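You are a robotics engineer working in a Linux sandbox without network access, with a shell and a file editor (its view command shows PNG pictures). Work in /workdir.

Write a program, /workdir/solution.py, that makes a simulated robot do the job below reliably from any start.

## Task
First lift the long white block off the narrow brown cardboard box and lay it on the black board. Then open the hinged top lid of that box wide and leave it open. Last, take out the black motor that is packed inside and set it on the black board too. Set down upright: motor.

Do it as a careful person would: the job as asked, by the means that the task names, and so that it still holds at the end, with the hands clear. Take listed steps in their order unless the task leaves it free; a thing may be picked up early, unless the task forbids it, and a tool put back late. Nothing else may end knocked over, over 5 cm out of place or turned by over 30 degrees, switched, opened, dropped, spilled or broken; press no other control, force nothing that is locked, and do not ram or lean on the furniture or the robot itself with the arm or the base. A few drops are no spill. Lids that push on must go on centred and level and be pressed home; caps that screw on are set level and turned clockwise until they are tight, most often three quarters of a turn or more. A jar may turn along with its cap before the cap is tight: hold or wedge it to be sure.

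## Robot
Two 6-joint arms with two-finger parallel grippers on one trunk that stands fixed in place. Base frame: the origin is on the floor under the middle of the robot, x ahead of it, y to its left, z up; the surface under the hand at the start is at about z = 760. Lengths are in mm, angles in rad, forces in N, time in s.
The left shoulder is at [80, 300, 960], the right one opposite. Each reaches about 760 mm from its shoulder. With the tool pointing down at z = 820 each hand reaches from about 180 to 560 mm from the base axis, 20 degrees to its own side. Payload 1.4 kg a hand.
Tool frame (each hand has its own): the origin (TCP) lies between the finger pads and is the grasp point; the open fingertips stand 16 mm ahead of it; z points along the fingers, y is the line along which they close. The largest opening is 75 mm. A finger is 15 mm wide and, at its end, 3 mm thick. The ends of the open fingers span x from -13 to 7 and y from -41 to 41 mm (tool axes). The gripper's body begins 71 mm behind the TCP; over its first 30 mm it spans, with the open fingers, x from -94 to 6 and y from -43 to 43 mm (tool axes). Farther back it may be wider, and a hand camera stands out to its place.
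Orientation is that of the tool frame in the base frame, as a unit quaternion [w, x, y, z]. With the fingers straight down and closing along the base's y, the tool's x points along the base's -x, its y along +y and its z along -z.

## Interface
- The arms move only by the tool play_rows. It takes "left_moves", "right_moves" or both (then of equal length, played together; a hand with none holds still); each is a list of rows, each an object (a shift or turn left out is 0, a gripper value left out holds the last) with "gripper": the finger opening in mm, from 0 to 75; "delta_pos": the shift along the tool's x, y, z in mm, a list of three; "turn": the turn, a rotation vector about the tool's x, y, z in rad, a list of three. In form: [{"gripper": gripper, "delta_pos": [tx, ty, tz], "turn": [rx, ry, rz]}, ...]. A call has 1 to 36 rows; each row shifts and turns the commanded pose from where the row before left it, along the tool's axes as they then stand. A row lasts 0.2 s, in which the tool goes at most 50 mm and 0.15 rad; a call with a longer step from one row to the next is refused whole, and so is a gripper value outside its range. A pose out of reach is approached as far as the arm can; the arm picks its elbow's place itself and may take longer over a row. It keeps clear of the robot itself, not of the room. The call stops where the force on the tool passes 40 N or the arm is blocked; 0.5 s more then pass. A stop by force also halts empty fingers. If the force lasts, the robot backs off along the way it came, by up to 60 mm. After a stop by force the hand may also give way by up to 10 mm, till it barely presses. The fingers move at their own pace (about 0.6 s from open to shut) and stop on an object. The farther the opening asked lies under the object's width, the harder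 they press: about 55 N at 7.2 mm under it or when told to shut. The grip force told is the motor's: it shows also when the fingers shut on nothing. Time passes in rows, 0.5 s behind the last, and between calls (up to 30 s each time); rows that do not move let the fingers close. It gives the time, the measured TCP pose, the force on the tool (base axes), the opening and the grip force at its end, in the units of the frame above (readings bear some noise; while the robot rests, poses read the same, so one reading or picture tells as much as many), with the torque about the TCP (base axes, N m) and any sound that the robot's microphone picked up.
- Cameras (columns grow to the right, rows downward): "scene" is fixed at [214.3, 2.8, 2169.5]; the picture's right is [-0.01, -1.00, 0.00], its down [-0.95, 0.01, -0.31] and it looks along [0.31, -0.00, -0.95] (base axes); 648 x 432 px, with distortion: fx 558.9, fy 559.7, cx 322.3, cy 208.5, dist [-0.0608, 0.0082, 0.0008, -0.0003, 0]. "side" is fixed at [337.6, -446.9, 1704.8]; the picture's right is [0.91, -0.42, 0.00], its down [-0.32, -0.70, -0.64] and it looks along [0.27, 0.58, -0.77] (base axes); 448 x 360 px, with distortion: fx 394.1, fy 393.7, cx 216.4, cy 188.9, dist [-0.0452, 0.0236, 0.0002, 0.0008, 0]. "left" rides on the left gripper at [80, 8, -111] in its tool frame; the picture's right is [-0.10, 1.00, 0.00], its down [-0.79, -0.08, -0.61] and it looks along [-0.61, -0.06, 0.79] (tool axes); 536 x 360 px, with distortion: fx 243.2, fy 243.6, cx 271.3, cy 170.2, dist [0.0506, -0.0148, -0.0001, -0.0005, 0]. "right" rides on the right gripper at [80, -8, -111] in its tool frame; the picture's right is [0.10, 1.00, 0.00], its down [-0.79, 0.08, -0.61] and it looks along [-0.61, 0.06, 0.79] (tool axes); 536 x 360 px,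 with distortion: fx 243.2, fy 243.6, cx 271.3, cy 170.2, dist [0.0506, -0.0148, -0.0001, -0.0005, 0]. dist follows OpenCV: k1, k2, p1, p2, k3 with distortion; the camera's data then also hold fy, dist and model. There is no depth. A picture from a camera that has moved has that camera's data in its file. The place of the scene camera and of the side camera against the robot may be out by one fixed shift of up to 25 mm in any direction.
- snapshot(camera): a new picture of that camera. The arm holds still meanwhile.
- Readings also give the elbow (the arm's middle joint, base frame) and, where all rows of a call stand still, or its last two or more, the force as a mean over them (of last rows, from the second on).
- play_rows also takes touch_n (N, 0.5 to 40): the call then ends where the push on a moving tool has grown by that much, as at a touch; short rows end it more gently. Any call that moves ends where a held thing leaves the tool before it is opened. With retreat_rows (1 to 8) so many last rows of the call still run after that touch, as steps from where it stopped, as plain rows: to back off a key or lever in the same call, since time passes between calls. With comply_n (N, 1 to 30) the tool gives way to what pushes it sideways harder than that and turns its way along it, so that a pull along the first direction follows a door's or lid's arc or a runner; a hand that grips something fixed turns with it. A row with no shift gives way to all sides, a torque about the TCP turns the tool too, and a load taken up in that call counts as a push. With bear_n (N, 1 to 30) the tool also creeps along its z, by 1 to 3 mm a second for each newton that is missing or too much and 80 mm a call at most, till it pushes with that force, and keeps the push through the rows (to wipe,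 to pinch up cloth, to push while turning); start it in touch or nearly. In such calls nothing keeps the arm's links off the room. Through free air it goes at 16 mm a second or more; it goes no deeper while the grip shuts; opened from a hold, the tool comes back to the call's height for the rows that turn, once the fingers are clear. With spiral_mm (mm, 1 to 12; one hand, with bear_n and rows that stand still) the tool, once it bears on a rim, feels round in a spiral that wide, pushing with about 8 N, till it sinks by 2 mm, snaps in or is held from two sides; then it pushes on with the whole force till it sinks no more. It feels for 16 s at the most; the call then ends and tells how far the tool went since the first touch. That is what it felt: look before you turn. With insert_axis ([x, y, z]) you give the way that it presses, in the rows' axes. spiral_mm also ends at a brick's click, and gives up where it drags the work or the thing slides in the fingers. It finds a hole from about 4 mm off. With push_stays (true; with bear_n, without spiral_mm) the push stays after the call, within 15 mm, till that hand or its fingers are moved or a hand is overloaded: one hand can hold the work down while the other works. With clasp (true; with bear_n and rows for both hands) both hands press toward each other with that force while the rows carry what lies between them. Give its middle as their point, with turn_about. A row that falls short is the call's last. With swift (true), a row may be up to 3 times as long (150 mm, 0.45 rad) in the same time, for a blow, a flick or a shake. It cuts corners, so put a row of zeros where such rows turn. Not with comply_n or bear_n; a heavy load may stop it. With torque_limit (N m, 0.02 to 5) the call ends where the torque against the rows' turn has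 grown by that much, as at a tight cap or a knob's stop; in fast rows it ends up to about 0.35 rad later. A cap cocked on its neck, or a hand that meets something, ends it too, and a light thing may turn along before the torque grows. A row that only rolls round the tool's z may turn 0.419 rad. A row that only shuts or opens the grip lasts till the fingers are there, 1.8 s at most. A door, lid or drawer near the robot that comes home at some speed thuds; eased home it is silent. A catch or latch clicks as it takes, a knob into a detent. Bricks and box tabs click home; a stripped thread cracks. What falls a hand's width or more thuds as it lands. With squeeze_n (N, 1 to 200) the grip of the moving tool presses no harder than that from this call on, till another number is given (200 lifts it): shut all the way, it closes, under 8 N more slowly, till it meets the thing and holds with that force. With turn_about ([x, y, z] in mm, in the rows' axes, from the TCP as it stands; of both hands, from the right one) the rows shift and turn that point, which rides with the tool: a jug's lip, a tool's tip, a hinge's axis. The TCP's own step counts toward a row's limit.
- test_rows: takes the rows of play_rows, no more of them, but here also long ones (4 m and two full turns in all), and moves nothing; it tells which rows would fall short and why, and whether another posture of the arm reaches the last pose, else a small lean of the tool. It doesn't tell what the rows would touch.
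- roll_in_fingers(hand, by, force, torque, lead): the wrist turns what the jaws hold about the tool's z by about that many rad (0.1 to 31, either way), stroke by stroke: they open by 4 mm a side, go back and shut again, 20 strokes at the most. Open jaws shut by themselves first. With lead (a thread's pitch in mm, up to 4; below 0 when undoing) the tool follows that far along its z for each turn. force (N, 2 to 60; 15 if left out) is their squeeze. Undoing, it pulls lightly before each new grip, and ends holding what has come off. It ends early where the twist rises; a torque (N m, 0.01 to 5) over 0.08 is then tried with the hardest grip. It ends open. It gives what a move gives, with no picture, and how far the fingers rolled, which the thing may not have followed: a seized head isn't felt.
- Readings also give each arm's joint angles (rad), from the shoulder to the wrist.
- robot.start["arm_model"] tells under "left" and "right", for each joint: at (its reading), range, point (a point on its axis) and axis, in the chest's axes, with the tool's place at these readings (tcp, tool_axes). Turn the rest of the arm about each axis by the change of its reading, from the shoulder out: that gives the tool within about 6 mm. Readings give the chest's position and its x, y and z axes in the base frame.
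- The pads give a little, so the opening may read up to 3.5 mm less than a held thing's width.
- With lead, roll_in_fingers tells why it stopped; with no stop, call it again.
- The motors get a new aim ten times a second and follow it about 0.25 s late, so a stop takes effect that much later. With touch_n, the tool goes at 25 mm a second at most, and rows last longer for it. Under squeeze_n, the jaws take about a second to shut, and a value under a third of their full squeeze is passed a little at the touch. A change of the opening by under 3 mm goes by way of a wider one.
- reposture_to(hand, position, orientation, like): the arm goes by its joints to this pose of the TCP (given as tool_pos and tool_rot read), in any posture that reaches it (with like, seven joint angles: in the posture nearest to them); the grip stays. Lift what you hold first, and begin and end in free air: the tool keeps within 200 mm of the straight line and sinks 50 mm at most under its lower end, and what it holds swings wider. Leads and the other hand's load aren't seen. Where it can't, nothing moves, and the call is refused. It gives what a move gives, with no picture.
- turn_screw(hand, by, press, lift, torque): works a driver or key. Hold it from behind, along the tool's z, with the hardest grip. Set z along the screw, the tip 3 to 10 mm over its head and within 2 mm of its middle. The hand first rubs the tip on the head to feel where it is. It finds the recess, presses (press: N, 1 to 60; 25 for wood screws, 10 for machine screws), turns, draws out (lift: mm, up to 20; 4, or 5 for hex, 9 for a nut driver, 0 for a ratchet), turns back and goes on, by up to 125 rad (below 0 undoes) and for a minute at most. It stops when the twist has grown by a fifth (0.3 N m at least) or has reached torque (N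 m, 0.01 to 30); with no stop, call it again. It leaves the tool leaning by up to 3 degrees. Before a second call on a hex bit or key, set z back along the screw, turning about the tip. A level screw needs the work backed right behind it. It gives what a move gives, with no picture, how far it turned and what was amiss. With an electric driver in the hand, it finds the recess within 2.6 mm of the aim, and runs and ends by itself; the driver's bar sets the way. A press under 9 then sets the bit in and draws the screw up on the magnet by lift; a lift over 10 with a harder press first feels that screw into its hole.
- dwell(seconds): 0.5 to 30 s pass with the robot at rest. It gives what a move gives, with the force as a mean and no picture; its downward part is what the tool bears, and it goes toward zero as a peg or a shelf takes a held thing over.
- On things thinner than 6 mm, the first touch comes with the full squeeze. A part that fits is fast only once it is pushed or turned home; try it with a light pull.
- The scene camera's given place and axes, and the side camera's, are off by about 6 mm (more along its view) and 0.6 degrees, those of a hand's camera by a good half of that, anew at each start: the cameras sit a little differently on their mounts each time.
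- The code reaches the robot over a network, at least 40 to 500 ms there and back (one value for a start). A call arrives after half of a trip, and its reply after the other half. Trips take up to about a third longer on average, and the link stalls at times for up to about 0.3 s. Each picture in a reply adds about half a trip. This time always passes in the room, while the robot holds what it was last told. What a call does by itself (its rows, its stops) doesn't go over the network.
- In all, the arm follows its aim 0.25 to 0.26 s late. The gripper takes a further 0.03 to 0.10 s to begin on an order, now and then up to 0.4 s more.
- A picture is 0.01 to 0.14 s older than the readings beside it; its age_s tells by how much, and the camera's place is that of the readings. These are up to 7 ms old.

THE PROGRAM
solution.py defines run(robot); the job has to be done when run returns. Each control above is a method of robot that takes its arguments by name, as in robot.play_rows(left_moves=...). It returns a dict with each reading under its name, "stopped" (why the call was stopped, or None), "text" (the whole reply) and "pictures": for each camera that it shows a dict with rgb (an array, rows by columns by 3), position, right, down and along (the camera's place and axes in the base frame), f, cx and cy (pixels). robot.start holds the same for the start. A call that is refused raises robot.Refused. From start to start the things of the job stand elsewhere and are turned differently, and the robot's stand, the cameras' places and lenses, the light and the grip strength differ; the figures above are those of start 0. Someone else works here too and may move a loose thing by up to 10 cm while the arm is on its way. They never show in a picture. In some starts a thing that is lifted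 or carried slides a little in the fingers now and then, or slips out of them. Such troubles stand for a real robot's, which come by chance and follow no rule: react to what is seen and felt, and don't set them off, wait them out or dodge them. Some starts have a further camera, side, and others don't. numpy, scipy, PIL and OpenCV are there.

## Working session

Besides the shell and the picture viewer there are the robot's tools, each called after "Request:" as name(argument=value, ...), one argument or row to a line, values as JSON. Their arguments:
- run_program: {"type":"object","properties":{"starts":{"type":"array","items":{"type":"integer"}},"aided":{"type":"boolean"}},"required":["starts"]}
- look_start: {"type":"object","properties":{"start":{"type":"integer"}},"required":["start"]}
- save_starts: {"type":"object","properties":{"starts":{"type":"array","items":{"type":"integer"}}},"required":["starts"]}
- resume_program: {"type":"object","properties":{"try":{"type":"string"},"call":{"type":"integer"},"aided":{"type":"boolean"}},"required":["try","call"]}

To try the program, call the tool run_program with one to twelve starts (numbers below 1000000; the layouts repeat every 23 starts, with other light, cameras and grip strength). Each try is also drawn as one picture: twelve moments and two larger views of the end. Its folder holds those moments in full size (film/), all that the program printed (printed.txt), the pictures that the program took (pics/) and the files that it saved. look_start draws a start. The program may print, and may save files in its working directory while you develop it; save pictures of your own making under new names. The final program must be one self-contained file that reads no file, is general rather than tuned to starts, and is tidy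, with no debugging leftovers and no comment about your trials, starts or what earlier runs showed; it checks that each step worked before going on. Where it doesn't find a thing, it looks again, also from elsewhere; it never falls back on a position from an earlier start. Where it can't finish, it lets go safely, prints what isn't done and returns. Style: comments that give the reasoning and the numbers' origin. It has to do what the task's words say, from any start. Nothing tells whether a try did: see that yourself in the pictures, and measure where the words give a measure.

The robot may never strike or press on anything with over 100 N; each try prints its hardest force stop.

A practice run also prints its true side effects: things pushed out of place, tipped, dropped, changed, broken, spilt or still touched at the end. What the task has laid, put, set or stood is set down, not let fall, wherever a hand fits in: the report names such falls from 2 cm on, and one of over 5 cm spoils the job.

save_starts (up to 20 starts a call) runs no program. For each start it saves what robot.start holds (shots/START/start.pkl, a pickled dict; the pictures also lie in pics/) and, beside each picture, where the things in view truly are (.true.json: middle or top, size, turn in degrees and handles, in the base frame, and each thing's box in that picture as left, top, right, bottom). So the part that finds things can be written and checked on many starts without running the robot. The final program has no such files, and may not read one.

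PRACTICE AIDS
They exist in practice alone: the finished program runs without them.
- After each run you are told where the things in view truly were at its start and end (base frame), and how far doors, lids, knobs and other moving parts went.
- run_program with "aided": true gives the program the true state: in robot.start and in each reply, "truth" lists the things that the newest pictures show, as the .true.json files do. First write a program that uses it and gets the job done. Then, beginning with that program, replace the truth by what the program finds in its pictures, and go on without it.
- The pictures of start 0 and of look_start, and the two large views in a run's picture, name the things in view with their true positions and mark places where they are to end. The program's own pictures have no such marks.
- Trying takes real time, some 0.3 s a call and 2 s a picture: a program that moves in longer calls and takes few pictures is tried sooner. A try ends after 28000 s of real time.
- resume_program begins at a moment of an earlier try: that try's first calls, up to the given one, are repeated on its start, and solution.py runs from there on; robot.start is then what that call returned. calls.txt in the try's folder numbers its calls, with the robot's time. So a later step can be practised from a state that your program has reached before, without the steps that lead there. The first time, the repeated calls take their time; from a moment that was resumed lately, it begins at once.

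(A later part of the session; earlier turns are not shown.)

View /workdir/runs/048_start132/film.png

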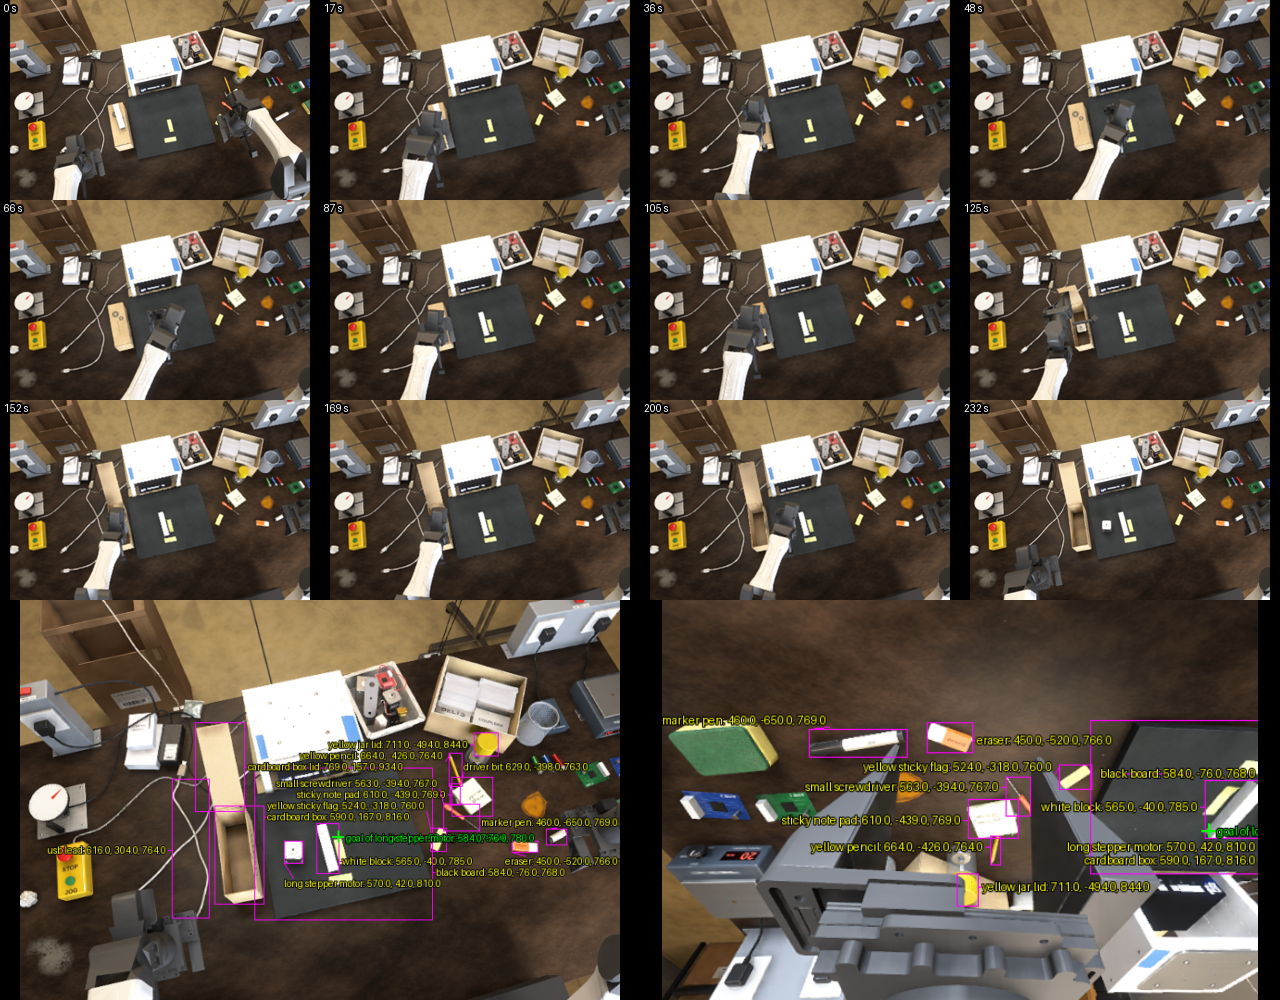

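```bash
cd /workdir && sed -n 420,900p solution.py
```

```text
    state = search(view, outline, guess, spreads) if wide else guess
    tries = [near] * wide + [far] * (not wide or outline.span >= 15)
    fit = max((refine(view, outline, state, guess, spreads, reaches) for reaches in tries),
              key=Fit.share)
    if outline.other and fit.share() < 0.9:
        other = locate(view, outline.other, pose, spread, wide)
        if other.share() > fit.share() + 0.1:
            return other
    return fit


def track(view, outline, pose, near, far):
    """Fit an outline close by; if much of what is in view misses, try farther off."""
    fit = locate(view, outline, pose, near)
    if fit.share(8) < 0.85:
        other = locate(view, outline, pose, far, True)
        if other.share() > max(CERTAIN, fit.share() + 0.1) and other.found.sum() >= fit.found.sum():
            return other
    return fit


def light_patches(view, level, area):
    """Middles of the white or grey patches of about this area, taken to lie at this level."""
    step = 2
    points = np.dstack(np.broadcast_arrays(*np.ogrid[250:750:step, -330:480:step], level))
    pixels = view.pixel(points)
    red, blue = (sample(view.rgb[..., i], pixels) for i in (0, 2))
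    # A sheen makes the board as bright as dull metal, so each place is held against its neighbours.
    mask = (blue > cv2.medianBlur(np.uint8(blue), 61) + 25.0) & (blue > 0.74 * red)
    # This takes away the white leads on the table, which are 5 mm thick, but not the motor's caps.
    mask = cv2.morphologyEx(np.uint8(mask & view.shows(pixels)), cv2.MORPH_OPEN, np.ones((3, 3)))
    count, labels = cv2.connectedComponents(mask)
    patches = (points[labels == label] for label in range(1, count))
    return [patch.mean(0) for patch in patches if 0.08 < len(patch) * step ** 2 / area < 3.5]


def motor_tilt(view, pose):
    """By how much a standing motor's plate is off level; the wrong outline adds 9 degrees."""
    view = copy(view)
    view.pivot = at(pose, MOTOR[2] * UP)
    return min(np.linalg.norm(locate(view, outline, pose, (5, 5, 5, 10, 30)).tilt)
               for outline in (MOTOR_TOP, MOTOR_TOP.other))


def shaft_end(view, pose):
    """Which way along x the shaft of a lying motor points. The body may hide it at the far end."""
    near = np.sign(within(pose, view.place)[0])
    # Lines across the shaft; seen from the side, the pose may be out by 7 mm along them.
    lines = cuboid(near * (MOTOR_TIPPED[0] / 2 + np.arange(8, SHAFT, 2)), np.arange(-12, 13),
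                   [MOTOR_TIPPED[2] / 2]).reshape(-1, 25, 3)
    # The shaft's glint is 100 or more brighter than the board or the table.
    contrast = np.ptp(sample(view.rgb[..., 2], view.pixel(at(pose, lines))), axis=1)
    return near if np.median(contrast) > 50 else -near

# ---------------------------------------------------------------------------- the arm

def attitude(heading, lean, roll=0):
    """Tool axes for fingers that point down, then lean forward by lean and to the left by roll."""
    return turn('z', heading) @ turn('x', roll) @ turn('y', -lean) @ np.diag([-1.0, 1, -1])


def gripper_parts(opening):
    """Corners of the two fingers and the body, in the tool frame, from their outline on camera."""
    finger = np.array([(7, 0, 16), (7, 4, 16), (0, 0, 16), (-13, 0, -2), (-62, 0, -62),
                       (7, 8, -11), (7, 26, -52), (7, 26, -70), (7, 0, -70), (-40, 26, -70)], float)
    finger[:, 1] += opening / 2
    return finger, finger * [1, -1, 1], cuboid((7, -60), (-46, 46), (-62, -110))


def hand_points(opening):
    """Points all over the gripper, and over its camera; from the tip and in the tool's axes."""
    wrist = cuboid((7, -94), (-46, 46), (-71, -170))
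    # A 42 mm square case round the camera's given place, and its bracket.
    side = ((97, -98), (63, -124), (111, -116), (77, -142), (7, -150), (7, -170))
    camera = [(x, y, z) for x, z in side for y in (-15, 31)]
    return [np.vstack([np.linspace(a, b, 12) - TIP
                       for part in parts for a, b in combinations(part, 2)])
            for parts in ((*gripper_parts(opening), wrist), [camera])]


class Arm:
    """The left arm, steered by the point midway between its fingertips."""

    def __init__(self, robot):
        self.robot, self.reading = robot, robot.start
        # How the hand is truly turned against its reading; this stays much the same in the tool
        # frame from pose to pose, so the pictures of the box can measure it.
        self.twist = np.eye(3)
        picture = robot.start['pictures']['left']
        self.mount = ((picture['position'] - self.tcp) @ self.axes,
                      self.axes.T @ camera_axes(picture))
        self.model = {key: np.array(robot.start['arm_model']['left'][key])
                      for key in ('at', 'range', 'point', 'axis', 'tcp', 'tool_axes')}
        self.chest = np.array(robot.start['chest position'])
        self.shoulder = self.chest + self.model['point'][0]
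        # Every joint keeps 0.06 rad from its stops, and the elbow stays bent by 0.5 rad: nearer to
        # straight, its friction reads as a force of tens of newtons and stops the moves.
        self.limits = self.model['range'] + [0.06, -0.06]
        upper, fore = np.diff(self.model['point'][2:5], axis=0)
        bend = np.arccos(upper @ fore / np.linalg.norm(upper) / np.linalg.norm(fore))
        self.limits[3, 0] = self.model['at'][3] - bend + 0.5

    @property
    def tcp(self):
        return np.array(self.reading['left_tool_pos'])

    @property
    def axes(self):
        return tool_axes(self.reading['left_tool_rot']) @ self.twist

    @property
    def tip(self):
        return self.tcp + self.axes @ TIP

    @property
    def heading(self):
        return np.degrees(np.arctan2(-self.axes[0, 1], self.axes[1, 1]))

    @property
    def lean(self):
        return np.degrees(np.arctan2(-self.axes[2, 0], -self.axes[2, 2]))

    @property
    def opening(self):
        return self.reading['left_opening']

    def reaches(self, tip, axes):
        """Whether the arm's model gets there within the limits."""
        model = self.model
        free = np.nonzero(self.limits[:, 0] < self.limits[:, 1])[0]
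        low, high = self.limits[free].T

        def miss(angles):
            change = angles - model['at'][free]
            turns = Rotation.from_rotvec(model['axis'][free] * change[:, None])
            place, frame = model['tcp'], model['tool_axes'].T @ self.twist
            for point, matrix in zip(model['point'][free][::-1], turns.as_matrix()[::-1]):
                place, frame = point + matrix @ (place - point), matrix @ frame
            # A turn counts as it would shift a point 200 mm away, about the length of the hand.
            return np.r_[self.chest + place + frame @ TIP - tip, 200 * (frame - axes).ravel()]

        first = np.clip(model['at'][free], low + 0.01, high - 0.01)
        return least_squares(miss, first, bounds=(low, high), ftol=1e-3, max_nfev=25).cost < 0.5

    def play(self, rows, **options):
        self.reading = self.robot.play_rows(left_moves=rows, **options)
        return not self.reading['stopped']

    def move(self, tip, axes=None, pace=30, opening=None):
        """Go straight there at pace mm a row. False if the call was stopped.

        The rows count from the measured pose, so each move also makes up for what the soft joints
        left over from the last.
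        """
        start = self.axes
        axes = start if axes is None else axes
        shift = tip - axes @ TIP - self.tcp
        swing = Rotation.from_matrix(self.twist @ start.T @ axes @ self.twist.T).as_rotvec()
        # A row may turn by 0.15 rad at most, and a call may have 36 rows.
        count = int(np.ceil(max(np.linalg.norm(shift) / pace, np.linalg.norm(swing) / 0.11, 1)))
        rows = []
        for i in range(count):
            frame = start @ self.twist.T @ spin(np.degrees(swing) * i / count)
            rows.append({'delta_pos': (shift @ frame / count).tolist(),
                         'turn': (swing / count).tolist()})
        if opening is not None:
            rows[0]['gripper'] = opening
        return all(self.play(rows[i:i + 36]) for i in range(0, count, 36))

    def creep(self, level):
        """Sink to a level in steps too small to overshoot much, or until something holds it up.

        The joints stick over about 6 mm of height, so 10 mm without effect mean a touch; at about
        0.7 N/mm that is a gentle one. The last row takes the strain off again. After a free
        descent 2 mm of it must go, or the hand slips on when the fingers move.
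        """
        start, strain = self.tip[2], 0
        while self.tip[2] > level + 0.5 and strain < 10:
            before = self.tip[2]
            step = np.clip(0.7 * (before - level), 1.2, 3)
            self.move(self.tip - step * UP)
            strain = max(strain + step - (before - self.tip[2]), 0)
        if start > level + 0.5:
            self.move(self.tip + (2 if strain < 10 else strain) * UP)

    def grip(self, opening, squeeze=200):
        self.play([{'gripper': opening}], squeeze_n=squeeze)

    def view(self):
        picture = self.robot.snapshot(camera='left')['pictures']['left']
        place, axes = self.mount
        view = View(picture, self.tcp + self.axes @ place, self.axes @ axes, self.tcp)
        for part in gripper_parts(self.opening):
            view.hide(self.tcp + part @ self.axes.T)
        return view

    def find_mount(self):
        """Measure where the hand camera truly sits; its given place is out by up to 10 mm.

        The fingers may be darker or lighter than what is behind them, but they are all that
        changes between a picture with them shut and one with them open.
        """
        views = []
        for opening in (0, WIDE):
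            self.grip(opening)
            views.append(View(self.robot.snapshot(camera='left')['pictures']['left'], *self.mount))
        shut, view = views
        view.rgb -= shut.rgb * np.median((view.rgb + 1) / (shut.rgb + 1))    # the exposure adapts
        fit = locate(view, FINGERS, np.zeros(4), (12, 12, 12, 0.5, 0.5), True)
        if fit.share() < 0.8:
            return False
        view.straighten(-np.r_[fit.tilt, 0])
        self.mount = within(fit.pose, view.place), turn('z', -fit.pose[3]) @ view.axes
        return True

    def straighten(self, change):
        """Take over that the hand is truly turned by this much more, about the base's axes."""
        self.twist = self.twist @ spin(change @ self.axes)


def tool_axes(quaternion):
    return Rotation.from_quat(np.roll(quaternion, -1)).as_matrix()


def camera_axes(picture):
    """The given axes are rounded; this makes them square again."""
    u, _, v = np.linalg.svd(np.array([picture['right'], picture['down'], picture['along']]).T)
    return u @ v


# ---------------------------------------------------------------------------- the job

# A thing in one of the ways it can rest. holds: where the fingertips may go, in its own frame, the
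# best first. ready: the opening on the way there. widths: what the opening may read when it is
# held (the pads give by up to 3.5 mm). skew: how far askew the fingers may close on it. lean: the
# hand's; every degree adds 3 mm to its reach over the board. swings: the headings, against the
# box's, at which the hand may set it down, the best first.
Thing = namedtuple('Thing', 'name outline size holds ready widths squeeze skew lean swings',
                   defaults=[32, (0, -20, 20, -40)])
# The block is soft foam: 12 N dent it by about 3 mm, 30 N would halve its width. Held in the
# middle it hangs level; the other holds serve where that is out of reach or too near the box.
# They lie below its foot, so that the fingers sink until they touch what it lies on.
FLAT_BLOCK = Thing('block', BLOCK_FLAT, BLOCK, [(x, 0, -3) for x in (0, -15, -30, -45)],
                   44, (5, 28), 12, 45)
TIPPED_BLOCK = FLAT_BLOCK._replace(outline=BLOCK_ON_EDGE, size=BLOCK_TIPPED)
# The fingers are too thick to pass between the motor's body and the walls, so they take its 5 mm
# shaft, as low as the boss allows. Opened by more than 14 mm they would rub on the walls.
STANDING_MOTOR = Thing('motor', MOTOR_TOP, (*MOTOR[:2], MOTOR[2] + SHAFT),
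                       [(0, 0, MOTOR[2] + BOSS + 1.5)], 24, (2, 7), 200, 45)
PACKED_MOTOR = STANDING_MOTOR._replace(outline=MOTOR_IN_BOX, ready=14)
LEANING_MOTOR = STANDING_MOTOR._replace(ready=34)
# If it has fallen over, the end of its shaft is pinched so lightly that it swings upright when it
# is lifted.
MOTOR_SHAFT = Thing('motor', MOTOR_FACE, MOTOR_TIPPED,
                    [(4 - SHAFT - MOTOR_TIPPED[0] / 2, 0, MOTOR_TIPPED[2] / 2 - 6)],
                    20, (2, 9), 8, 15)
LYING_MOTOR = MOTOR_SHAFT._replace(outline=MOTOR_SIDE)
# To turn it for that, its body is taken above the shaft, which may then point any way.
MOTOR_BODY = Thing('motor', MOTOR_SIDE, (MOTOR[2] + 2 * SHAFT,) * 2 + (MOTOR[0],),
                   [(0, 0, MOTOR[0] / 2 + 7)], WIDE, (36, 52), 200, 0)
AT_THE_BOX = {'block': (FLAT_BLOCK, TIPPED_BLOCK), 'motor': (PACKED_MOTOR,)}
ELSEWHERE = {'block': (FLAT_BLOCK, TIPPED_BLOCK), 'motor': (LYING_MOTOR, STANDING_MOTOR)}

# Spreads of a fit (x, y, z, yaw, tilt). From pose to pose the readings' error changes by about
# STEADY; somebody may also have moved the thing by 100 mm.
STEADY = (5, 5, 4, 1.5, 1.2)
MOVED = (115, 115, 4, 40, 1.2)
OVER_ALL = TABLE + BOX[2] + 60  # a height at which the hand may go anywhere
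LEAST_ROOM = 10                 # a thing comes to rest up to so far from its spot

MOUTH = np.array([-BOX[0] / 2, 0, BOX[2]])      # middle of the front wall's rim
PINCH = 177                     # radius from the hinge at which the lid is pinched
AJAR = 28                       # the pinch holds to about 40 degrees
LID_WIDE = 125                  # its stop is at 150


def hand_at(thing, pose):
    """Tip and axes of the hand when the thing in it is at this pose."""
    return at(pose, thing.holds[0]), attitude(pose[3], thing.lean)


def pushing(box, angle):
    """Axes of the hand while it pushes a lid that is open by this angle.

    A quarter turn puts the fingers' slim side under the flap and takes the camera, which would hang
    below them, away from the rim. At the mouth the wrist doesn't bend up by much over 65 degrees.
    """
    return attitude(box[3], np.interp(angle, (12, 75), (65, 80))) @ turn('z', -90)


class Job:
    def __init__(self, robot):
        self.robot, self.arm = robot, Arm(robot)
        self.box = self.board = None
        self.lid = 0
        self.taken = np.zeros((0, 3))   # what lies on the board, in the board's frame
        self.held = None                # the thing in the fingers, with its present hold and lean
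        self.kept = None                # the spot that is kept free for the motor
        self.placed = {}                # thing and pose, by name, of what has been set down
        self.missed = []                # places where a grip came to nothing

    # ------------------------------------------------------------------------ getting about

    def bearing(self, point):
        x, y, _ = point - self.arm.shoulder
        return np.degrees(np.arctan2(y, x))

    def drawn_in(self, tip, axes):
        """The nearest point toward the shoulder that the arm reaches; over the box, along that."""
        over_box = self.box is not None and abs(within(self.box, tip)[1]) < BOX[1]
        way = turn('z', self.box[3] if over_box else self.bearing(tip))[:, 0]
        for back in range(0, 360, 12):
            if self.arm.reaches(tip - back * way, axes):
                return tip - back * way
        raise Unfinished('a place is out of reach')

    def travel(self, tip, axes, opening=None):
        """Take the empty hand there over the top of everything on the table."""
        arm, stops = self.arm, []
        if arm.tip[2] < OVER_ALL - 15:
            stops.append((np.r_[arm.tip[:2], OVER_ALL], arm.axes, 30, None))
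        if tip[2] < OVER_ALL - 15 and np.linalg.norm((tip - arm.tip)[:2]) > 40:
            stops.append((np.r_[tip[:2], OVER_ALL], axes, 40, opening))
        for place, frame, *rest in stops + [(tip, axes, 40, opening)]:
            if not arm.move(self.drawn_in(place, frame), frame, *rest):
                raise Unfinished('the arm was stopped on its way')

    def withdraw(self):
        """Set down whatever is still held, right where it is, and take the hand away."""
        if self.held and self.holds():
            self.arm.creep(self.box[2])
        self.let_go(max(self.arm.opening + 10, 14))
        self.travel(self.arm.shoulder + [300, 0, 30], attitude(0, 10), WIDE)

    # ------------------------------------------------------------------------ box and board

    def fixed_views(self):
        for camera in ('scene', 'side'):
            if camera in self.robot.start['pictures']:
                picture = self.robot.snapshot(camera=camera)['pictures'][camera]
                yield View(picture, np.array(picture['position']), camera_axes(picture))

    def find_box_and_board(self):
        """Both from one fixed camera, so that they share its error of up to 25 mm."""
        for _ in range(3):
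            for view in self.fixed_views():
                # The spreads cover what the left arm can reach.
                box = locate(view, SHUT_BOX, [540, 200, TABLE, 0], (200, 250, 0.1, 90, 0.01), True)
                board = locate(view, BOARD_TOP, [500, 0, TABLE, 0], (200, 300, 0.1, 90, 0.01), True)
                # Half of each may be missed: the box's shaded sides are lost against the table,
                # and the camera's error changes the board's size by some pixels.
                if min(box.share(), board.share()) > 0.4:
                    self.box, self.board, self.taken = box.pose, board.pose, self.taken[:0]
                    view.hide(at(self.box, corners(BOX)))
                    self.note_taken(view)
                    return
            # The arm may be in the way: swing it outward.
            self.travel(self.arm.shoulder + turn('z', 35) @ (self.arm.tip - self.arm.shoulder),
                        turn('z', 35) @ self.arm.axes)
        raise Unfinished('the box and the board were not found')

    def calibrate(self):
        """Find the hand camera's mount, with the fingers held up against wall and ceiling."""
        arm = self.arm
        for heading, lean in ((30, 88), (55, 85), (0, 88), (15, 100)):
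            # In front of the shoulder, high enough for the camera, which now hangs below the hand.
            tip = arm.shoulder + turn('z', heading) @ [430, 0, 160]
            self.travel(tip, attitude(heading, lean), 0)
            if arm.find_mount():
                return
        raise Unfinished('the hand camera does not see its own fingers')

    def face_box(self, back=0):
        """From here the hand camera sees the whole box below the open fingers."""
        tip = at(self.box, [-115 - back, 0, 235 + back / 2])
        self.travel(tip, attitude(self.box[3], 16), WIDE)

    def align_with_box(self):
        """Tie the fixed camera's findings to the arm's readings, and measure the hand's twist."""
        arm = self.arm
        for back in (0, 50):
            self.face_box(back)
            # The fixed camera is out by up to 25 mm and the hand by up to 6 degrees.
            fit = locate(arm.view(), SHUT_BOX, self.box, (50, 50, 12, 10, 7), True)
            if fit.share() > CERTAIN:
                break
        else:
            return False
        if fit.found[SHUT_BOX.slit].mean() < 0.5:
            return False
        # The box stands level and the fixed camera has its yaw to a degree, so whatever else the
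        # fit shows is the hand's doing.
        arm.straighten(-np.r_[fit.tilt, 0])
        error = self.box[3] - fit.pose[3]
        arm.straighten(error * UP)
        shift = np.r_[arm.tcp + turn('z', error) @ (fit.pose[:3] - arm.tcp) - self.box[:3], 0]
        self.box, self.board = self.box + shift, self.board + shift
        return True

    def survey(self):
        # The idle right hand starts beside the board, where the left one needs room.
        step = np.array([-10, -35, 20]) @ tool_axes(self.robot.start['right_tool_rot'])
        self.robot.play_rows(right_moves=[{'delta_pos': step.tolist()}] * 6)
        self.find_box_and_board()
        self.calibrate()
        for _ in range(3):
            if self.align_with_box():
                # The motor is held higher up than the block, so less of the board is in its reach.
                self.kept = self.choose_spot(STANDING_MOTOR)
                return
            self.travel(self.arm.shoulder + [330, 60, 60], attitude(10, 10))
            self.find_box_and_board()
        raise Unfinished("the hand camera did not find the box, with the lid's free end near")

    def below_lid(self, view):
        """A lid that is ajar covers the rims, and the more of them the lower it stands."""
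        if 0 < self.lid < 90:
            near = np.interp(self.lid, (7, AJAR), (-85, -15))
            view.hide(at(self.box, cuboid((near, BOX[0] / 2), (-45, 45), [BOX[2]])))
        return view

    def see_box(self, view, anywhere=False):
        """Bring the box's pose and the hand's twist up to date. False if it isn't there."""
        outline = OPEN_BOX if self.lid else SHUT_BOX
        self.below_lid(view)
        fit = (track(view, outline, self.box, STEADY, MOVED) if anywhere
               else locate(view, outline, self.box, STEADY))
        # From beside the box a shaded side wall shows, and the fit may take its top for its foot.
        # That gives a rough place but a false tilt.
        ahead = abs(within(fit.pose, view.place)[1]) < BOX[1] / 2
        # A large change of the twist is believed only if nearly all of the outline agrees.
        if fit.share() < (0.93 if ahead and np.abs(fit.tilt).max() > 4 else SURE):
            return False
        self.box = fit.pose
        if ahead:
            view.straighten(-np.r_[fit.tilt, 0])
            self.arm.straighten(-np.r_[fit.tilt, 0])
        if self.lid > 90:
            view.hide(at(self.box, corners((0, *BOX[1:])) - [BOX[0] / 2 - CARD, 0, 0]))
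        return True

    def view_of_box(self):
        """Stand before the box, wherever it is by now, and return the view."""
        for back in (0, 0, 60, 0, 120, 0, 0):
            self.face_box(back)
            view, before = self.arm.view(), self.box
            if self.see_box(view, True) and not back and np.linalg.norm(self.box - before) < 15:
                return view
        raise Unfinished('the box was lost from sight')

    def note_taken(self, view):
        """All that may lie on the board is light; the board itself stays under 110."""
        points = grid(np.subtract(BOARD, 24), 5) + BOARD[2] * UP
        pixels = view.pixel(at(self.board, points))
        light = view.shows(pixels) & (sample(view.rgb[..., 1], pixels) > 135)
        self.taken = np.vstack([self.taken, points[light]])

    def see_board(self, view):
        """Follow the board if it has been moved; the view must already leave out what is held."""
        view.hide(at(self.box, corners(BOX)))
        pose = np.r_[self.board[:2], self.box[2], self.board[3]]
        fit = track(view, BOARD_TOP, pose, (8, 8, 4, 2, 2), (115, 115, 6, 40, 3))
        if fit.share() < SURE:
            return False
        self.board = fit.pose
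        self.note_taken(view)
        return True

    def on_board(self, points):
        return outside(self.board, BOARD, points).max() < 0

    def in_box(self, point):
        return outside(self.box, BOX, point) < 0 and point[2] < self.box[2] + BOX[2] - 15

    def board_side(self):
        return np.sign(within(self.box, self.board[:3])[1])

    # ------------------------------------------------------------------------ finding things

    def misses(self, pose):
        return sum(np.linalg.norm(pose[:3] - place) < 25 for place in self.missed)
```

```bash
cd /workdir && sed -n 900,1450p solution.py
```

```text
        return sum(np.linalg.norm(pose[:3] - place) < 25 for place in self.missed)

    def match(self, things, view, feet, reach, best=CERTAIN):
        """The best match near these feet, as (thing, pose), or None. reach: x, y, z and yaw."""
        found = None
        for foot, thing in product(feet, things):
            fit = locate(view, thing.outline, np.r_[foot, self.box[3]], (*reach, 0.3), True)
            # A look-alike would be found again and again, so each miss counts against its place.
            share = fit.share(26) - 0.04 * self.misses(fit.pose)
            if share > best:
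                # An outline's two ends are alike; its x is taken to point away from the robot.
                bearing = self.bearing(fit.pose[:3])
                fit.pose[3] = bearing + wrap(fit.pose[3] - bearing, 180)
                # Only a lying motor's x points away from its shaft instead.
                if thing is LYING_MOTOR and shaft_end(view, fit.pose) > 0:
                    fit.pose[3] += 180
                # Upright, the tilt reads under 3 degrees; with one edge on the block it is 20.
                if thing is STANDING_MOTOR and motor_tilt(view, fit.pose) > 8:
                    thing = LEANING_MOTOR
                best, found = share, (thing, fit.pose)
        return found

    def look_at_box(self, name):
        view = self.view_of_box()
        level = BOX[2] + CARD if name == 'block' else BOX_FLOOR
        found = self.match(AT_THE_BOX[name], view, [at(self.box, level * UP)], (110, 60, 3, 90))
        blue = sample(view.rgb[..., 2], view.pixel(at(self.box, grid(BOX, 20) + level * UP)))
        if found is None and name == 'block' and np.median(blue) > 0.8 * view.rgb.max():
            # Glare leaves only the block's dark end. That proves less, so more of it is asked for,
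            # and it is sought only as a block can lie on so narrow a lid.
            feet = at(self.box, cuboid((-45, 0, 45), [0], [level]))
            found = self.match([FLAT_BLOCK._replace(outline=BLOCK_END)], view, feet,
                               (30, 30, 1, 35), 0.85)
        if found is None and name == 'motor':
            # From farther forward the front wall hides less of the inside.
            self.travel(at(self.box, [-10, 0, 160]), attitude(self.box[3], 16), WIDE)
            view = self.arm.view()
            self.see_box(view)
            feet = [at(self.box, [-40, 0, level])]
            found = self.match(AT_THE_BOX[name], view, feet, (50, 25, 3, 90))
        # What lies on the table beside the box may pass for something smaller at the lid's level.
        return found if found and outside(self.box, BOX, found[1][:3]) < 0 else None

    def may_lie_at(self, point):
        """Labels and note pads look much alike, but lie beyond the hand's reach and any fall."""
        return (np.hypot(*(point - self.arm.shoulder)[:2]) < 650
                and (self.on_board(point) or outside(self.box, BOX, point) < 180))

    def look_toward(self, place, distance):
        """Point the open fingers at a place on the table; the camera sees it clear of them."""
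        for lean in (14, 23, 32):
            # A smaller turn of the wrist keeps the readings' error nearer to what was measured.
            axes = attitude(self.bearing(place) / 2, lean)
            tip = np.r_[place[:2], self.box[2]] - distance * axes[:, 2]
            if self.arm.reaches(tip, axes):
                break
        self.travel(tip, axes, WIDE)
        return self.arm.view()

    def look_for(self, name, place, distance, seeds):
        """One look toward a place, for something at these seeds or at any light patch."""
        view = self.look_toward(place, distance)
        self.see_board(view)
        for other, (thing, pose) in self.placed.items():
            if other != name:
                view.hide(at(pose, corners(thing.size)))
        length, width, height = BLOCK if name == 'block' else MOTOR
        patches = light_patches(view, self.box[2] + BOARD[2] + height, length * width)
        feet = [np.r_[seed[:2], self.box[2] + BOARD[2] * self.on_board(seed)]
                for seed in [*seeds, *filter(self.may_lie_at, patches)]]
        found = self.match(ELSEWHERE[name], view, feet, (40, 40, 3, 90))
        return found if found and self.may_lie_at(found[1][:3]) else None

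    def look_round(self, name, near=()):
        """Look over these places, then over the board and the table all round the box."""
        side = self.board_side()
        tour = at(self.box, [(-40, 130 * side, 0), (-40, 290 * side, 0), (-200, 0, 0),
                             (-40, -130 * side, 0)])
        for distance, place in [*product((180, 260), near), *product((180, 260), tour)]:
            found = self.look_for(name, place, distance, near)
            # From afar a label may pass for the thing, and a lying motor for a standing one.
            if found and np.hypot(*(found[1][:2] - place[:2])) > 70:
                found = self.look_for(name, found[1][:3], 180, [found[1][:3]])
            if found:
                return found
        return None

    def follow(self, thing, pose):
        """Look at the thing again from where the hand is now. None if it is no longer there."""
        view, local = self.arm.view(), within(self.box, pose[:3])
        # In the box the front wall may hide the motor; then it is where the box says.
        boxed = self.in_box(pose[:3]) and self.see_box(view)
        pose = np.r_[at(self.box, local), pose[3]]
        # Turning the hand changes the readings' error by up to 20 mm, reaching far out by 30.
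        reach = 20 if outside(self.box, BOX, pose[:3]) < 0 else 30
        fit = track(view, thing.outline, pose, (6, 6, 3, 4, 0.3), (reach, reach, 4, 10, 0.3))
        if fit.share() > SURE and np.linalg.norm((fit.pose - pose)[:3]) < 1.3 * reach:
            return fit.pose
        # What is out of the picture, or rests aslant and so fits only by half, has not gone.
        return pose if boxed or fit.seen.sum() < 15 or fit.share() > 0.35 else None

    # ------------------------------------------------------------------------ picking up

    def clearance(self, tip, axes, parts):
        """How far the hand's parts keep from the walls. Each stays wholly on one side of them.

        Beside the board, its edge counts too. A finger slides off a wall's thin rim, but not off
        the board, so that is taken to be 5 mm larger.
        """
        inside, off_board, gaps = self.in_box(tip), not self.on_board(tip), []
        for part in parts:
            points = tip + part @ axes.T
            height, out = points[:, 2] - self.box[2], outside(self.box, BOX, points)
            sides = (out, -out - CARD) if inside else (out,)
            gaps.append(max(np.maximum(apart, height - BOX[2]).min() for apart in sides))
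            if off_board and not inside:
                out = outside(self.board, BOARD, points)
                gaps.append(np.maximum(out, height - BOARD[2]).min() - 5)
        return min(gaps)

    def ways_to_take(self, thing, pose):
        """As which thing, and at which heading, the hand may take it; the best way first."""
        if thing is not LYING_MOTOR:
            return [(thing, pose[3] if thing.name == 'block' else self.box[3])]
        # The pinch needs the shaft to point at the hand. Until it does, the motor is laid down
        # turned as far as the wrist goes with ease, which is 45 degrees either way.
        easy = self.bearing(pose[:3]) / 2
        wanted = wrap(easy - pose[3], 360)
        ways = [(MOTOR_SHAFT, pose[3])] if abs(wanted) < 35 else []
        firsts = easy + wrap(pose[3] - easy + np.array([0, 90]), 180)
        for first in sorted(firsts, key=lambda first: abs(first - easy + 15 * np.sign(wanted))):
            last = np.clip(first + wanted, easy - 45, easy + 45)
            swings = np.linspace(last, (first + last) / 2, 3) - self.box[3]
            ways.append((MOTOR_BODY._replace(swings=swings), first))
        return ways

    def plan_grip(self, thing, pose, along):
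        """The least awkward grip in reach and clear of the box: (hold, axes, opening), or None.

        Far places are reached only with the fingers leaning forward; beyond 44 degrees the camera
        would come within 40 mm of the fingertips' level. Fingers that close askew turn the light
        block into line. A roll to the side lets the hand work next to a wall.
        """
        on_lid_top = pose[2] > self.box[2] + BOX[2] - 15
        grips = []
        for skew in range(-thing.skew, thing.skew + 1, 15):
            opening = thing.ready / np.cos(np.radians(skew))
            parts = hand_points(opening)
            # The fingers lean, so the middle of their pads is over a point 4 mm ahead of the tips.
            holds = np.array(thing.holds) + turn('z', along + skew - pose[3]) @ [-4, 0, 0]
            for lean, roll in product(range(8, 45, 3), (0, -6, 6, -12, 12, -20, 20, -30, 30)):
                axes = attitude(along + skew, lean, roll)
                for rank, hold in enumerate(holds):
                    gap = 99 if on_lid_top else self.clearance(at(pose, hold), axes, parts)
                    cost = 5 * rank + abs(skew) / 2 + abs(lean - thing.lean) / 3 + abs(roll)
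                    if gap > -3:
                        grips.append((cost + 3 * max(10 - gap, 0), hold, axes, opening))
        # Away from the box the thing's place is less sure, so 15 mm of reach to spare are welcome.
        spare = 0 if on_lid_top else 15 * turn('z', self.bearing(pose[:3]))[:, 0]
        lifts = [(0, 30 * UP + spare), (30, 30 * UP)]
        if self.in_box(pose[:3]):
            # Out of the box the motor must rise 135 mm, and up there the arm reaches less far. So
            # the lift may drift back, at a cost, but not to within 35 mm of the front wall.
            most = max(within(self.box, pose[:3])[0] + BOX[0] / 2 - 35, 0)
            lifts = [(drift / 6, [-drift, 0, BOX[2] + 22]) for drift in np.linspace(0, most, 4)]
        plans = [(cost + extra, lift, *grip) for cost, *grip in grips for extra, lift in lifts]
        for _, lift, hold, axes, opening in sorted(plans, key=lambda plan: plan[0]):
            if all(self.arm.reaches(at(pose, hold) + shift, axes) for shift in (lift, 0)):
                return hold, axes, opening
        return None

    def close_in(self, thing, pose, hold, axes, opening):
        """Bring the tips to the hold, looking again after every move.

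        Returns the thing's pose, or None if it is gone, out of reach or the arm was stopped.
        """
        arm = self.arm
        over = (thing.size[2] - hold[2] + 8) * UP       # the tips then are 8 mm over its top
        first = at(pose, hold) + over
        first[2] = max(first[2], self.box[2] + BOX[2]) + 35
        self.travel(first, axes, opening)
        for _ in range(7):
            # From high up a thing on the table is half out of the picture, so the hand goes on
            # without seeing it, but only half of the way.
            high = (arm.tip - over - at(pose, hold))[2] > 75
            seen = self.follow(thing, pose)
            if seen is None and not high:
                return None
            pose = pose if seen is None else seen
            # The arm's limits have 15 mm to spare; a thing that lies farther out needs a new plan.
            spare = 15 * turn('z', self.bearing(pose[:3]))[:, 0]
            if not any(arm.reaches(at(pose, hold) + over - back, axes) for back in (0, spare)):
                return None
            miss = arm.tip - over - at(pose, hold)
            if np.hypot(*miss[:2]) < 2.5 and abs(miss[2]) < 6:
                break
            if not arm.move(at(pose, hold) + over + high * miss[2] / 2 * UP, axes, 12):
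                return None
        # The last stretch goes straight down.
        if not arm.move(at(pose, hold) + 9 * UP, axes, 8):
            return None
        arm.creep(pose[2] + hold[2])
        return pose

    def pick(self, thing, pose, hold, axes, opening):
        if thing is MOTOR_SHAFT:
            # Steep fingers touch its body as soon as they reach the shaft; leaning ones go farther.
            hold = hold + [np.interp(np.degrees(np.arccos(-axes[2, 2])), (15, 36), (0, 6)), 0, 0]
        arm, pose = self.arm, self.close_in(thing, pose, hold, axes, opening)
        if pose is None:
            return False
        arm.grip(0, thing.squeeze)
        # Between flat pads the thing falls into line with them, whatever the skew and the roll.
        hold = -np.hypot(*hold[:2]), 0, max(arm.tip[2] - pose[2], 0)
        self.held = thing._replace(holds=[hold], lean=arm.lean)
        if thing is MOTOR_SHAFT and self.holds():
            self.stand_up()
        return self.holds()

    def draw_out(self, block, pose):
        """Free a block that lies too close to a wall or the board's edge for a finger to pass.

        The shut fingers press on its top and slide it toward the robot, midway between the two.
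        False if they can't get at it.
        """
        arm = self.arm
        block = block._replace(holds=[(x, 0, block.size[2] - 6) for x in (-15, -40)], ready=0)
        grip = self.plan_grip(block, pose, pose[3])
        if grip and self.close_in(block, pose, *grip) is not None:
            tip, axes, parts = arm.tip - 7 * UP, grip[1], hand_points(0)    # about 5 N
            for back in (0, 25, 25, 25):
                places = at(np.r_[tip, self.box[3]], cuboid([-back], range(-20, 21, 2), [0]))
                free = np.minimum(outside(self.box, BOX, places), 50)
                if not self.on_board(pose[:3]):
                    free = np.minimum(free, outside(self.board, BOARD, places))
                gaps = np.array([self.clearance(place, axes, parts) for place in places])
                cost = 10 * np.maximum(4 - gaps, 0) + np.linalg.norm(places - tip, axis=1) / 10
                tip = places[np.argmax(free - cost)]
                if not arm.move(tip, axes, 6):
                    break
        return grip is not None

    def stand_up(self):
        """Lift the lying motor until it hangs from the end of its shaft, then hold it fast."""
        arm, top = self.arm, self.arm.tip + 70 * UP
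        for _ in range(2):
            arm.move(self.drawn_in(top, arm.axes), pace=6)
        self.held = STANDING_MOTOR._replace(holds=[(-4, 0, MOTOR[2] + SHAFT - 8)], lean=arm.lean)
        arm.grip(0)

    def holds(self):
        return self.held.widths[0] < self.arm.opening < self.held.widths[1]

    # ------------------------------------------------------------------------ setting down

    def held_pose(self):
        heading = self.arm.heading
        return np.r_[self.arm.tip - turn('z', heading) @ self.held.holds[0], heading]

    def room(self, thing, places, heading):
        """How much room a thing and the hand that holds it have at these places on the board."""
        # 60 mm take in the fingers, which open beside the block, and the motor's corners.
        size = np.maximum(thing.size, 60)
        cover = places[:, None] + grid(size, 12) @ turn('z', heading).T
        room = -outside(self.board, BOARD, cover).max(1)
        # What lies there from the start is flat and may be covered if need be; block and motor
        # must stay clear of each other.
        taken = cKDTree(at(self.board, self.taken)[:, :2])
        apart = taken.query(cover[..., :2], distance_upper_bound=60)[0].min(1)
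        room = np.minimum(room, apart + LEAST_ROOM + 1)
        others = {'motor': (STANDING_MOTOR, self.kept), **self.placed}
        for name, (other, pose) in others.items():
            if name != thing.name:
                room = np.minimum(room, outside(pose, other.size, cover).min(1))
        # Hand and camera keep to the board's side of the box, so they can come straight down.
        tip, axes = hand_at(thing, np.r_[0, 0, 0, heading])
        away = self.board_side() * turn('z', self.box[3])[:, 1]
        nearest = ((tip + np.vstack(hand_points(thing.ready)) @ axes.T) @ away).min()
        return np.minimum(room, (places - self.box[:3]) @ away + nearest - BOX[1] / 2)

    def choose_spot(self, thing):
        """A pose on the board with room all round, and near the box, to keep the carry short."""
        places = at(self.board, grid(BOARD, 12) + BOARD[2] * UP)
        spots = []
        for swing in thing.swings:
            room = self.room(thing, places, self.box[3] + swing)
            score = np.minimum(room, 30) - 0.05 * np.linalg.norm(places - self.box[:3], axis=1)
            score -= 0.05 * abs(swing - thing.swings[0])
            spots += [(s, np.r_[place, self.box[3] + swing])
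                      for s, place in zip(score[room > LEAST_ROOM], places[room > LEAST_ROOM])]
        farthest = np.inf
        for _, spot in sorted(spots, key=lambda entry: -entry[0]):
            tip, axes = hand_at(thing, spot)
            distance = np.hypot(*(tip - self.arm.shoulder)[:2])
            if distance < farthest:
                if self.arm.reaches(tip + 45 * UP, axes):
                    return spot
                farthest = distance - 5
        raise Unfinished(f'there is no room for the {thing.name} on the board')

    def carry(self, tip, axes, pace=20):
        """Go there with what is held, or as near as the arm reaches. False if it slipped out."""
        if self.arm.move(self.drawn_in(tip, axes), axes, pace):
            return self.holds()
        self.arm.grip(0, self.held.squeeze)
        if self.holds():
            raise Unfinished(f'the arm was stopped while it carried the {self.held.name}')
        return False

    def lift_clear(self, spot):
        """Lift the thing; from anywhere but beside the box, go on over its rim to the board."""
        tip, axes = self.arm.tip, self.arm.axes
        local = within(self.box, tip)
        beside = local[1] * self.board_side() > BOX[1] / 2
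        high = self.box[2] + 25 + (BOARD[2] if beside else BOX[2])
        if self.in_box(tip):
            tip = at(self.box, local * [1, 0, 1])
        # The arm sags by some 25 mm under the motor; the next move makes up for that.
        for _ in range(3):
            if self.held_pose()[2] < high - 8:
                if not self.carry(np.r_[tip[:2], high + self.held.holds[0][2]], axes, 12):
                    return False
        if beside:
            return True
        across = [within(self.box, self.held_pose()[:3])[0], within(self.box, spot[:3])[1], 0]
        return self.carry(*hand_at(self.held, np.r_[at(self.box, across)[:2], high, spot[3]]), 45)

    def put(self):
        """Carry what is held to the board and set it down. False if it slipped out."""
        thing = self.held
        spot = self.choose_spot(thing)
        if not self.lift_clear(spot):
            return False
        for _ in range(6):
            view = self.arm.view()
            view.hide(at(self.held_pose(), corners(thing.size)), 14)
            self.see_board(view)
            if self.room(thing, spot[None, :3], spot[3])[0] < LEAST_ROOM / 2:
                spot = self.choose_spot(thing)
            miss = self.held_pose()[:3] - spot[:3]
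            if np.hypot(*miss[:2]) < 8 and miss[2] < 45:
                break
            if not self.carry(*hand_at(thing, spot + [0, 0, 30, 0])):
                return False
        if not (self.carry(*hand_at(thing, spot + [0, 0, 12, 0]), 8) and self.touch_down(spot[2])):
            return False
        pose = self.held_pose()
        self.placed[thing.name] = thing, np.r_[pose[:2], spot[2], pose[3]]
        self.let_go(max(thing.ready, 30))
        return True

    def touch_down(self, level):
        """Lower until the hand no longer follows. False if the thing slipped out.

        The joints' friction hides a light touch from the force reading. But the arm is soft, about
        0.7 N/mm, so 3 mm steps press gently, and two of them without effect mean that it stands.
        Well above the expected level, where a sticking joint is the likelier cause, it takes four.
        """
        arm = self.arm
        heights = [arm.tip[2]]
        while self.holds():
            arm.move(arm.tip - 3 * UP)
            heights.append(arm.tip[2])
            steps = 2 if self.held_pose()[2] < level + 7 else 4
            if len(heights) > steps and heights[-1 - steps] - heights[-1] < 0.7 * steps:
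                return self.holds()
        return False

    def let_go(self, opening):
        arm = self.arm
        arm.grip(min(opening, WIDE))
        self.held = None
        if arm.tip[2] < OVER_ALL - 35:
            arm.move(self.drawn_in(arm.tip + 35 * UP, arm.axes), pace=12)

    def rests_on_board(self, thing, pose):
        """Whether a thing that was seen is wholly on the board, the motor upright."""
        return ((thing.name == 'block' or thing is STANDING_MOTOR)
                and self.on_board(at(pose, corners(thing.size))))

    def transfer(self, name):
        """Whatever slips out of the fingers is looked for, taken up again and properly set down."""
        for _ in range(12):
            found = name in self.placed and self.look_round(name, [self.placed.pop(name)[1][:3]])
            if found and self.rests_on_board(*found):
                break
            found = found or self.look_at_box(name) or self.look_round(name)
            if not found:
                raise Unfinished(f'the {name} was not found')
            for thing, heading in self.ways_to_take(*found):
                grip = self.plan_grip(thing, found[1], heading)
                if grip:
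                    break
            if grip:
                if not self.pick(thing, found[1], *grip):
                    self.missed.append(found[1][:3])
                elif self.put():
                    continue
                self.let_go(max(self.arm.opening, thing.ready))
            elif self.rests_on_board(*found):
                print(f'The {name} came to rest on the board, where the hand cannot take it again.')
                break
            elif name == 'motor' or not self.draw_out(*found):
                self.missed.append(found[1][:3])
                if self.misses(found[1]) > 2:
                    raise Unfinished(f'the {name} lies where the hand cannot take it')
        else:
            raise Unfinished(f'the {name} could not be set on the board')
        self.placed[name] = found

    # ------------------------------------------------------------------------ the lid

    def gape(self, view):
        """How far the lid is open, up to AJAR: the dark mouth ends at the flap's lower edge.

        Under 5 degrees the flap is still behind the front wall and the lid counts as shut.
        """
        for angle in range(7, AJAR):
            points = [on_lid(angle, LID_LENGTH, side, FLAP) for side in (-24, -12, 0, 12, 24)]
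            # 115 lies between the shade in the mouth and the darkest card.
            if sample(view.rgb[..., 1], view.pixel(at(self.box, points))).min() > 115:
                return angle if angle > 7 else 0
        return AJAR

    def lid_angle(self):
        """A lid that leans back is told by its two sides, whose spacing depends on the angle."""
        view = self.view_of_box()
        image, shares = card(view.rgb)[1], {}
        for angle in range(100, 155, 5):
            sides = Outline(card, [Edge(on_lid(angle, 40, s * BOX[1] / 2),
                                        on_lid(angle, LID_LENGTH, s * BOX[1] / 2), (0, s, 0), 30)
                                   for s in (1, -1)])
            pixels, normals, _ = project(view, sides, np.r_[self.box, 0, 0])
            gaps, contrast = find_edges(image, pixels, normals, sides.slit, 4)
            seen = view.shows(pixels).reshape(2, -1).all(0)
            clear = (contrast > 9).reshape(2, -1).all(0)
            agree = np.exp(-gaps.reshape(2, -1).sum(0) ** 2 / 2) * clear
            shares[angle] = agree[seen].sum() / max(seen.sum(), 8)
        best = max(shares, key=shares.get)
        gape = self.gape(view)
        return best if shares[best] > 0.4 and gape > 12 else gape

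    def pinch_lid(self, depth):
        """Take the lid by its two side edges, with the tips depth mm under its top."""
        arm = self.arm
        top = on_lid(self.lid, PINCH) + CARD / 2 * UP
        arm.move(at(self.box, top + 26 * UP), attitude(self.box[3], 22))
        self.see_box(arm.view())
        for _ in range(3):
            # The open fingers pass the box by only 2 mm a side, so they are centred above it.
            for _ in range(6):
                arm.move(at(self.box, top + 6 * UP), attitude(self.box[3], 22), 6)
                if not self.see_box(arm.view()):
                    return False
                miss = within(self.box, arm.tip) - top
                if abs(miss[0]) < 5 and abs(miss[1]) < 1.2 and miss[2] > 1:
                    break
            arm.creep(self.box[2] + top[2] - depth)
            self.see_box(arm.view())
            if -2 < within(self.box, arm.tip)[2] - top[2] + depth < 1:
                break
        # So light a grip carries the lid, but slides over the walls rather than lift the box.
        arm.grip(0, 2.5)
        return abs(arm.opening - BOX[1]) < 5

    def raise_lid(self, depth):
        """The lid has no lip, so it is pinched and swung up until fingers fit under it.

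        Returns by how much the next pinch should go deeper, should this one have failed.
        """
        arm, deeper = self.arm, 1
        # Where the flap lies in shade, gape reads the lid's top instead, up to 7 degrees too high.
        # So once the lid is ajar the tips go well under it, though not down to the walls.
        dip = min(2.5 * self.lid, 25)
        if self.pinch_lid(depth + dip):
            axes, first = attitude(self.box[3], 22), self.lid
            for angle in (first + 12, max(first + 15, AJAR)):
                arm.move(at(self.box, on_lid(angle, PINCH) - dip * UP), axes, 8)
                if arm.opening < BOX[1] - 5:
                    break
                if not self.gape(arm.view()):
                    # The fingers have the walls too and are lifting the box: put it back.
                    arm.move(at(self.box, on_lid(first, PINCH) - dip * UP), axes, 5)
                    deeper = -0.7
                    break
        arm.grip(WIDE)
        arm.move(arm.tip + turn('z', self.box[3]) @ [-45, 0, 30], pace=15)
        return deeper

    def push_lid(self):
        """Swing the lid over from below with the shut fingers, held nearly level."""
        arm, box = self.arm, self.box
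        arm.grip(0)
        for height in (90, 45):
            arm.move(at(box, MOUTH + [-45, 0, height]), pushing(box, 0))
        # Turning the hand so far changes the readings' error by up to 25 mm and 7 degrees. What
        # counts is where the mouth now seems to be. From the side the board hides the box's foot.
        fit = locate(self.below_lid(arm.view()), BOX_FROM_SIDE, box, (35, 35, 35, 8, 7), True)
        if fit.share() > 0.5:
            self.swing_lid(box + np.r_[at(fit.pose, MOUTH) - at(box, MOUTH), 0])
        arm.move(at(box, MOUTH + [-25, 0, 140]), attitude(box[3], 45), 40, WIDE)

    def swing_lid(self, box):
        arm = self.arm
        arm.move(at(box, MOUTH + [-25, 0, 28]), pushing(box, 0), 15)
        # The tips keep 45 mm from the lid's end, or more where that is needed to stay in reach.
        # They end 10 degrees short of its stop, where a push would shift the box instead.
        for angle in (12, 30, 45, 60, 75, 90, 105, 120, 130, 140):
            radius, axes = np.interp(angle, (90, 140), (LID_LENGTH - 45, 125)), pushing(box, angle)
            while radius > 95 and not arm.reaches(at(box, on_lid(angle, radius)), axes):
                radius -= 5
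            if not arm.move(self.drawn_in(at(box, on_lid(angle, radius)), axes), axes, 15):
                break
        # This also takes off whatever strain the push has left in the arm.
        arm.move(arm.tip + turn('z', box[3]) @ [-50, 0, 40])

    def open_lid(self):
        """Look, and do what the lid's angle calls for, until it is seen to stand wide open."""
        depth = CARD + 0.3      # the tips just cover the lid's edge and miss the walls
        for _ in range(8):
            self.lid = self.lid_angle()
            if self.lid >= LID_WIDE:
                return
            if self.lid < AJAR - 5:
                depth = np.clip(depth + self.raise_lid(depth), 1, 4.5)
            else:
                self.push_lid()
            self.lid = AJAR     # until it is seen: the box's fit for this holds at any angle
        raise Unfinished('the lid could not be opened wide')


def run(robot):
    job = Job(robot)
    steps = [('the block on the board', lambda: job.transfer('block')),
             ('the lid wide open', job.open_lid),
             ('the motor upright on the board', lambda: job.transfer('motor'))]
    done = set()
    try:
        job.survey()
        # Each step first looks whether it is done. Coming round again to the first two shows
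        # whether they still hold at the end.
        for name, step in steps + steps[:2]:
            done.discard(name)
            step()
            done.add(name)
    except (Unfinished, robot.Refused) as reason:
        print(f'Not done: {", ".join(name for name, _ in steps if name not in done)} ({reason}).')
    try:
        job.withdraw()
    except (Unfinished, robot.Refused) as reason:
        print(f'The hand could not be taken away ({reason}).')
```

```bash
cd /workdir && python3 - <<'E'
import numpy as np
R={127:((434,-22),(487,-99,86),(572,22)),128:((479,-111),(542,-65,-102),(553,50)),129:((366,-122),(453,-123,177),(409,-38)),
130:((400,-12),(491,-84,-169),(576,22)),131:((429,14),(482,-68,105),(537,81)),132:((565,-40),(584,-76,-92),(570,42)),
133:((406,28),(473,-71,175),(414,-44)),134:((530,-61),(584,-27,-92),(588,104)),135:((470,-107),(547,-113,179),(480,-11)),
136:((456,4),(493,-116,-98),(406,-165)),137:((453,2),(507,-84,-1),(443,-80)),138:((439,-90),(515,-78,-170),(583,26))}
for s,(b,(x,y,a),m) in R.items():
    c,n=np.cos(np.radians(a)),np.sin(np.radians(a))
    out=[]
    for p in (b,m):
        d=np.subtract(p,(x,y)); l=np.array([c*d[0]+n*d[1],-n*d[0]+c*d[1]])
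        out.append((np.array([189,156])-abs(l)).round())
    print(s,'block middle to edges',out[0],'motor middle to edges',out[1])
E
ls runs/048_start132/pics | grep png | tr '\n' ' '; for s in $(seq 127 138); do echo -n "$s:$(ls runs/048_start$s/pics | grep -c png) "; done; cat mont.py
```

```text
127 block middle to edges [116.  98.] motor middle to edges [62. 80.]
128 block middle to edges [131. 104.] motor middle to edges [ 74. 143.]
129 block middle to edges [102. 152.] motor middle to edges [141.  73.]
130 block middle to edges [113.  68.] motor middle to edges [85. 68.]
131 block middle to edges [ 96. 126.] motor middle to edges [59. 64.]
132 block middle to edges [154. 136.] motor middle to edges [ 72. 138.]
133 block middle to edges [114.  63.] motor middle to edges [128. 134.]
134 block middle to edges [153. 103.] motor middle to edges [ 58. 155.]
135 block middle to edges [112. 151.] motor middle to edges [120.  55.]
136 block middle to edges [ 75. 103.] motor middle to edges [128.  77.]
137 block middle to edges [134.  71.] motor middle to edges [125. 153.]
138 block middle to edges [112. 155.] motor middle to edges [104.  65.]
000_left.png 000_right.png 000_scene.png 000_side.png 002_scene.png 007_left.png 009_left.png 012_left.png 014_left.png 017_left.png 019_left.png 021_left.png 043_left.png 045_left.png 064_left.png 068_left.png 070_left.png 073_left.png 075_left.png 077_left.png 079_left.png 082_left.png 084_left.png 092_left.png 096_left.png 098_left.png 103_left.png 108_left.png 126_left.png 128_left.png 131_left.png 134_left.png 149_left.png 152_left.png 154_left.png 157_left.png 159_left.png 176_left.png 178_left.png 192_left.png 197_left.png 201_left.png 127:34 128:36 129:32 130:32 131:39 132:42 133:36 134:34 135:38 136:37 137:34 138:35 import sys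,cv2,numpy as np,glob
# usage: mont.py out cols scale files...
out,cols,sc=sys.argv[1],int(sys.argv[2]),float(sys.argv[3]);fs=sys.argv[4:]
ims=[]
for f in fs:
    i=cv2.imread(f)
    if 'left' in f or 'right' in f: i=np.ascontiguousarray(i[::-1,::-1])
    i=cv2.resize(i,(int(536*sc),int(360*sc)),interpolation=cv2.INTER_CUBIC if sc>=1 else cv2.INTER_AREA)
    cv2.putText(i,f.split('/')[-1][:-4],(4,14),0,.5,(0,255,255),1);ims.append(i)
while len(ims)%cols: ims.append(ims[0]*0)
cv2.imwrite(out,np.vstack([np.hstack(ims[i:i+cols]) for i in range(0,len(ims),cols)]))
```

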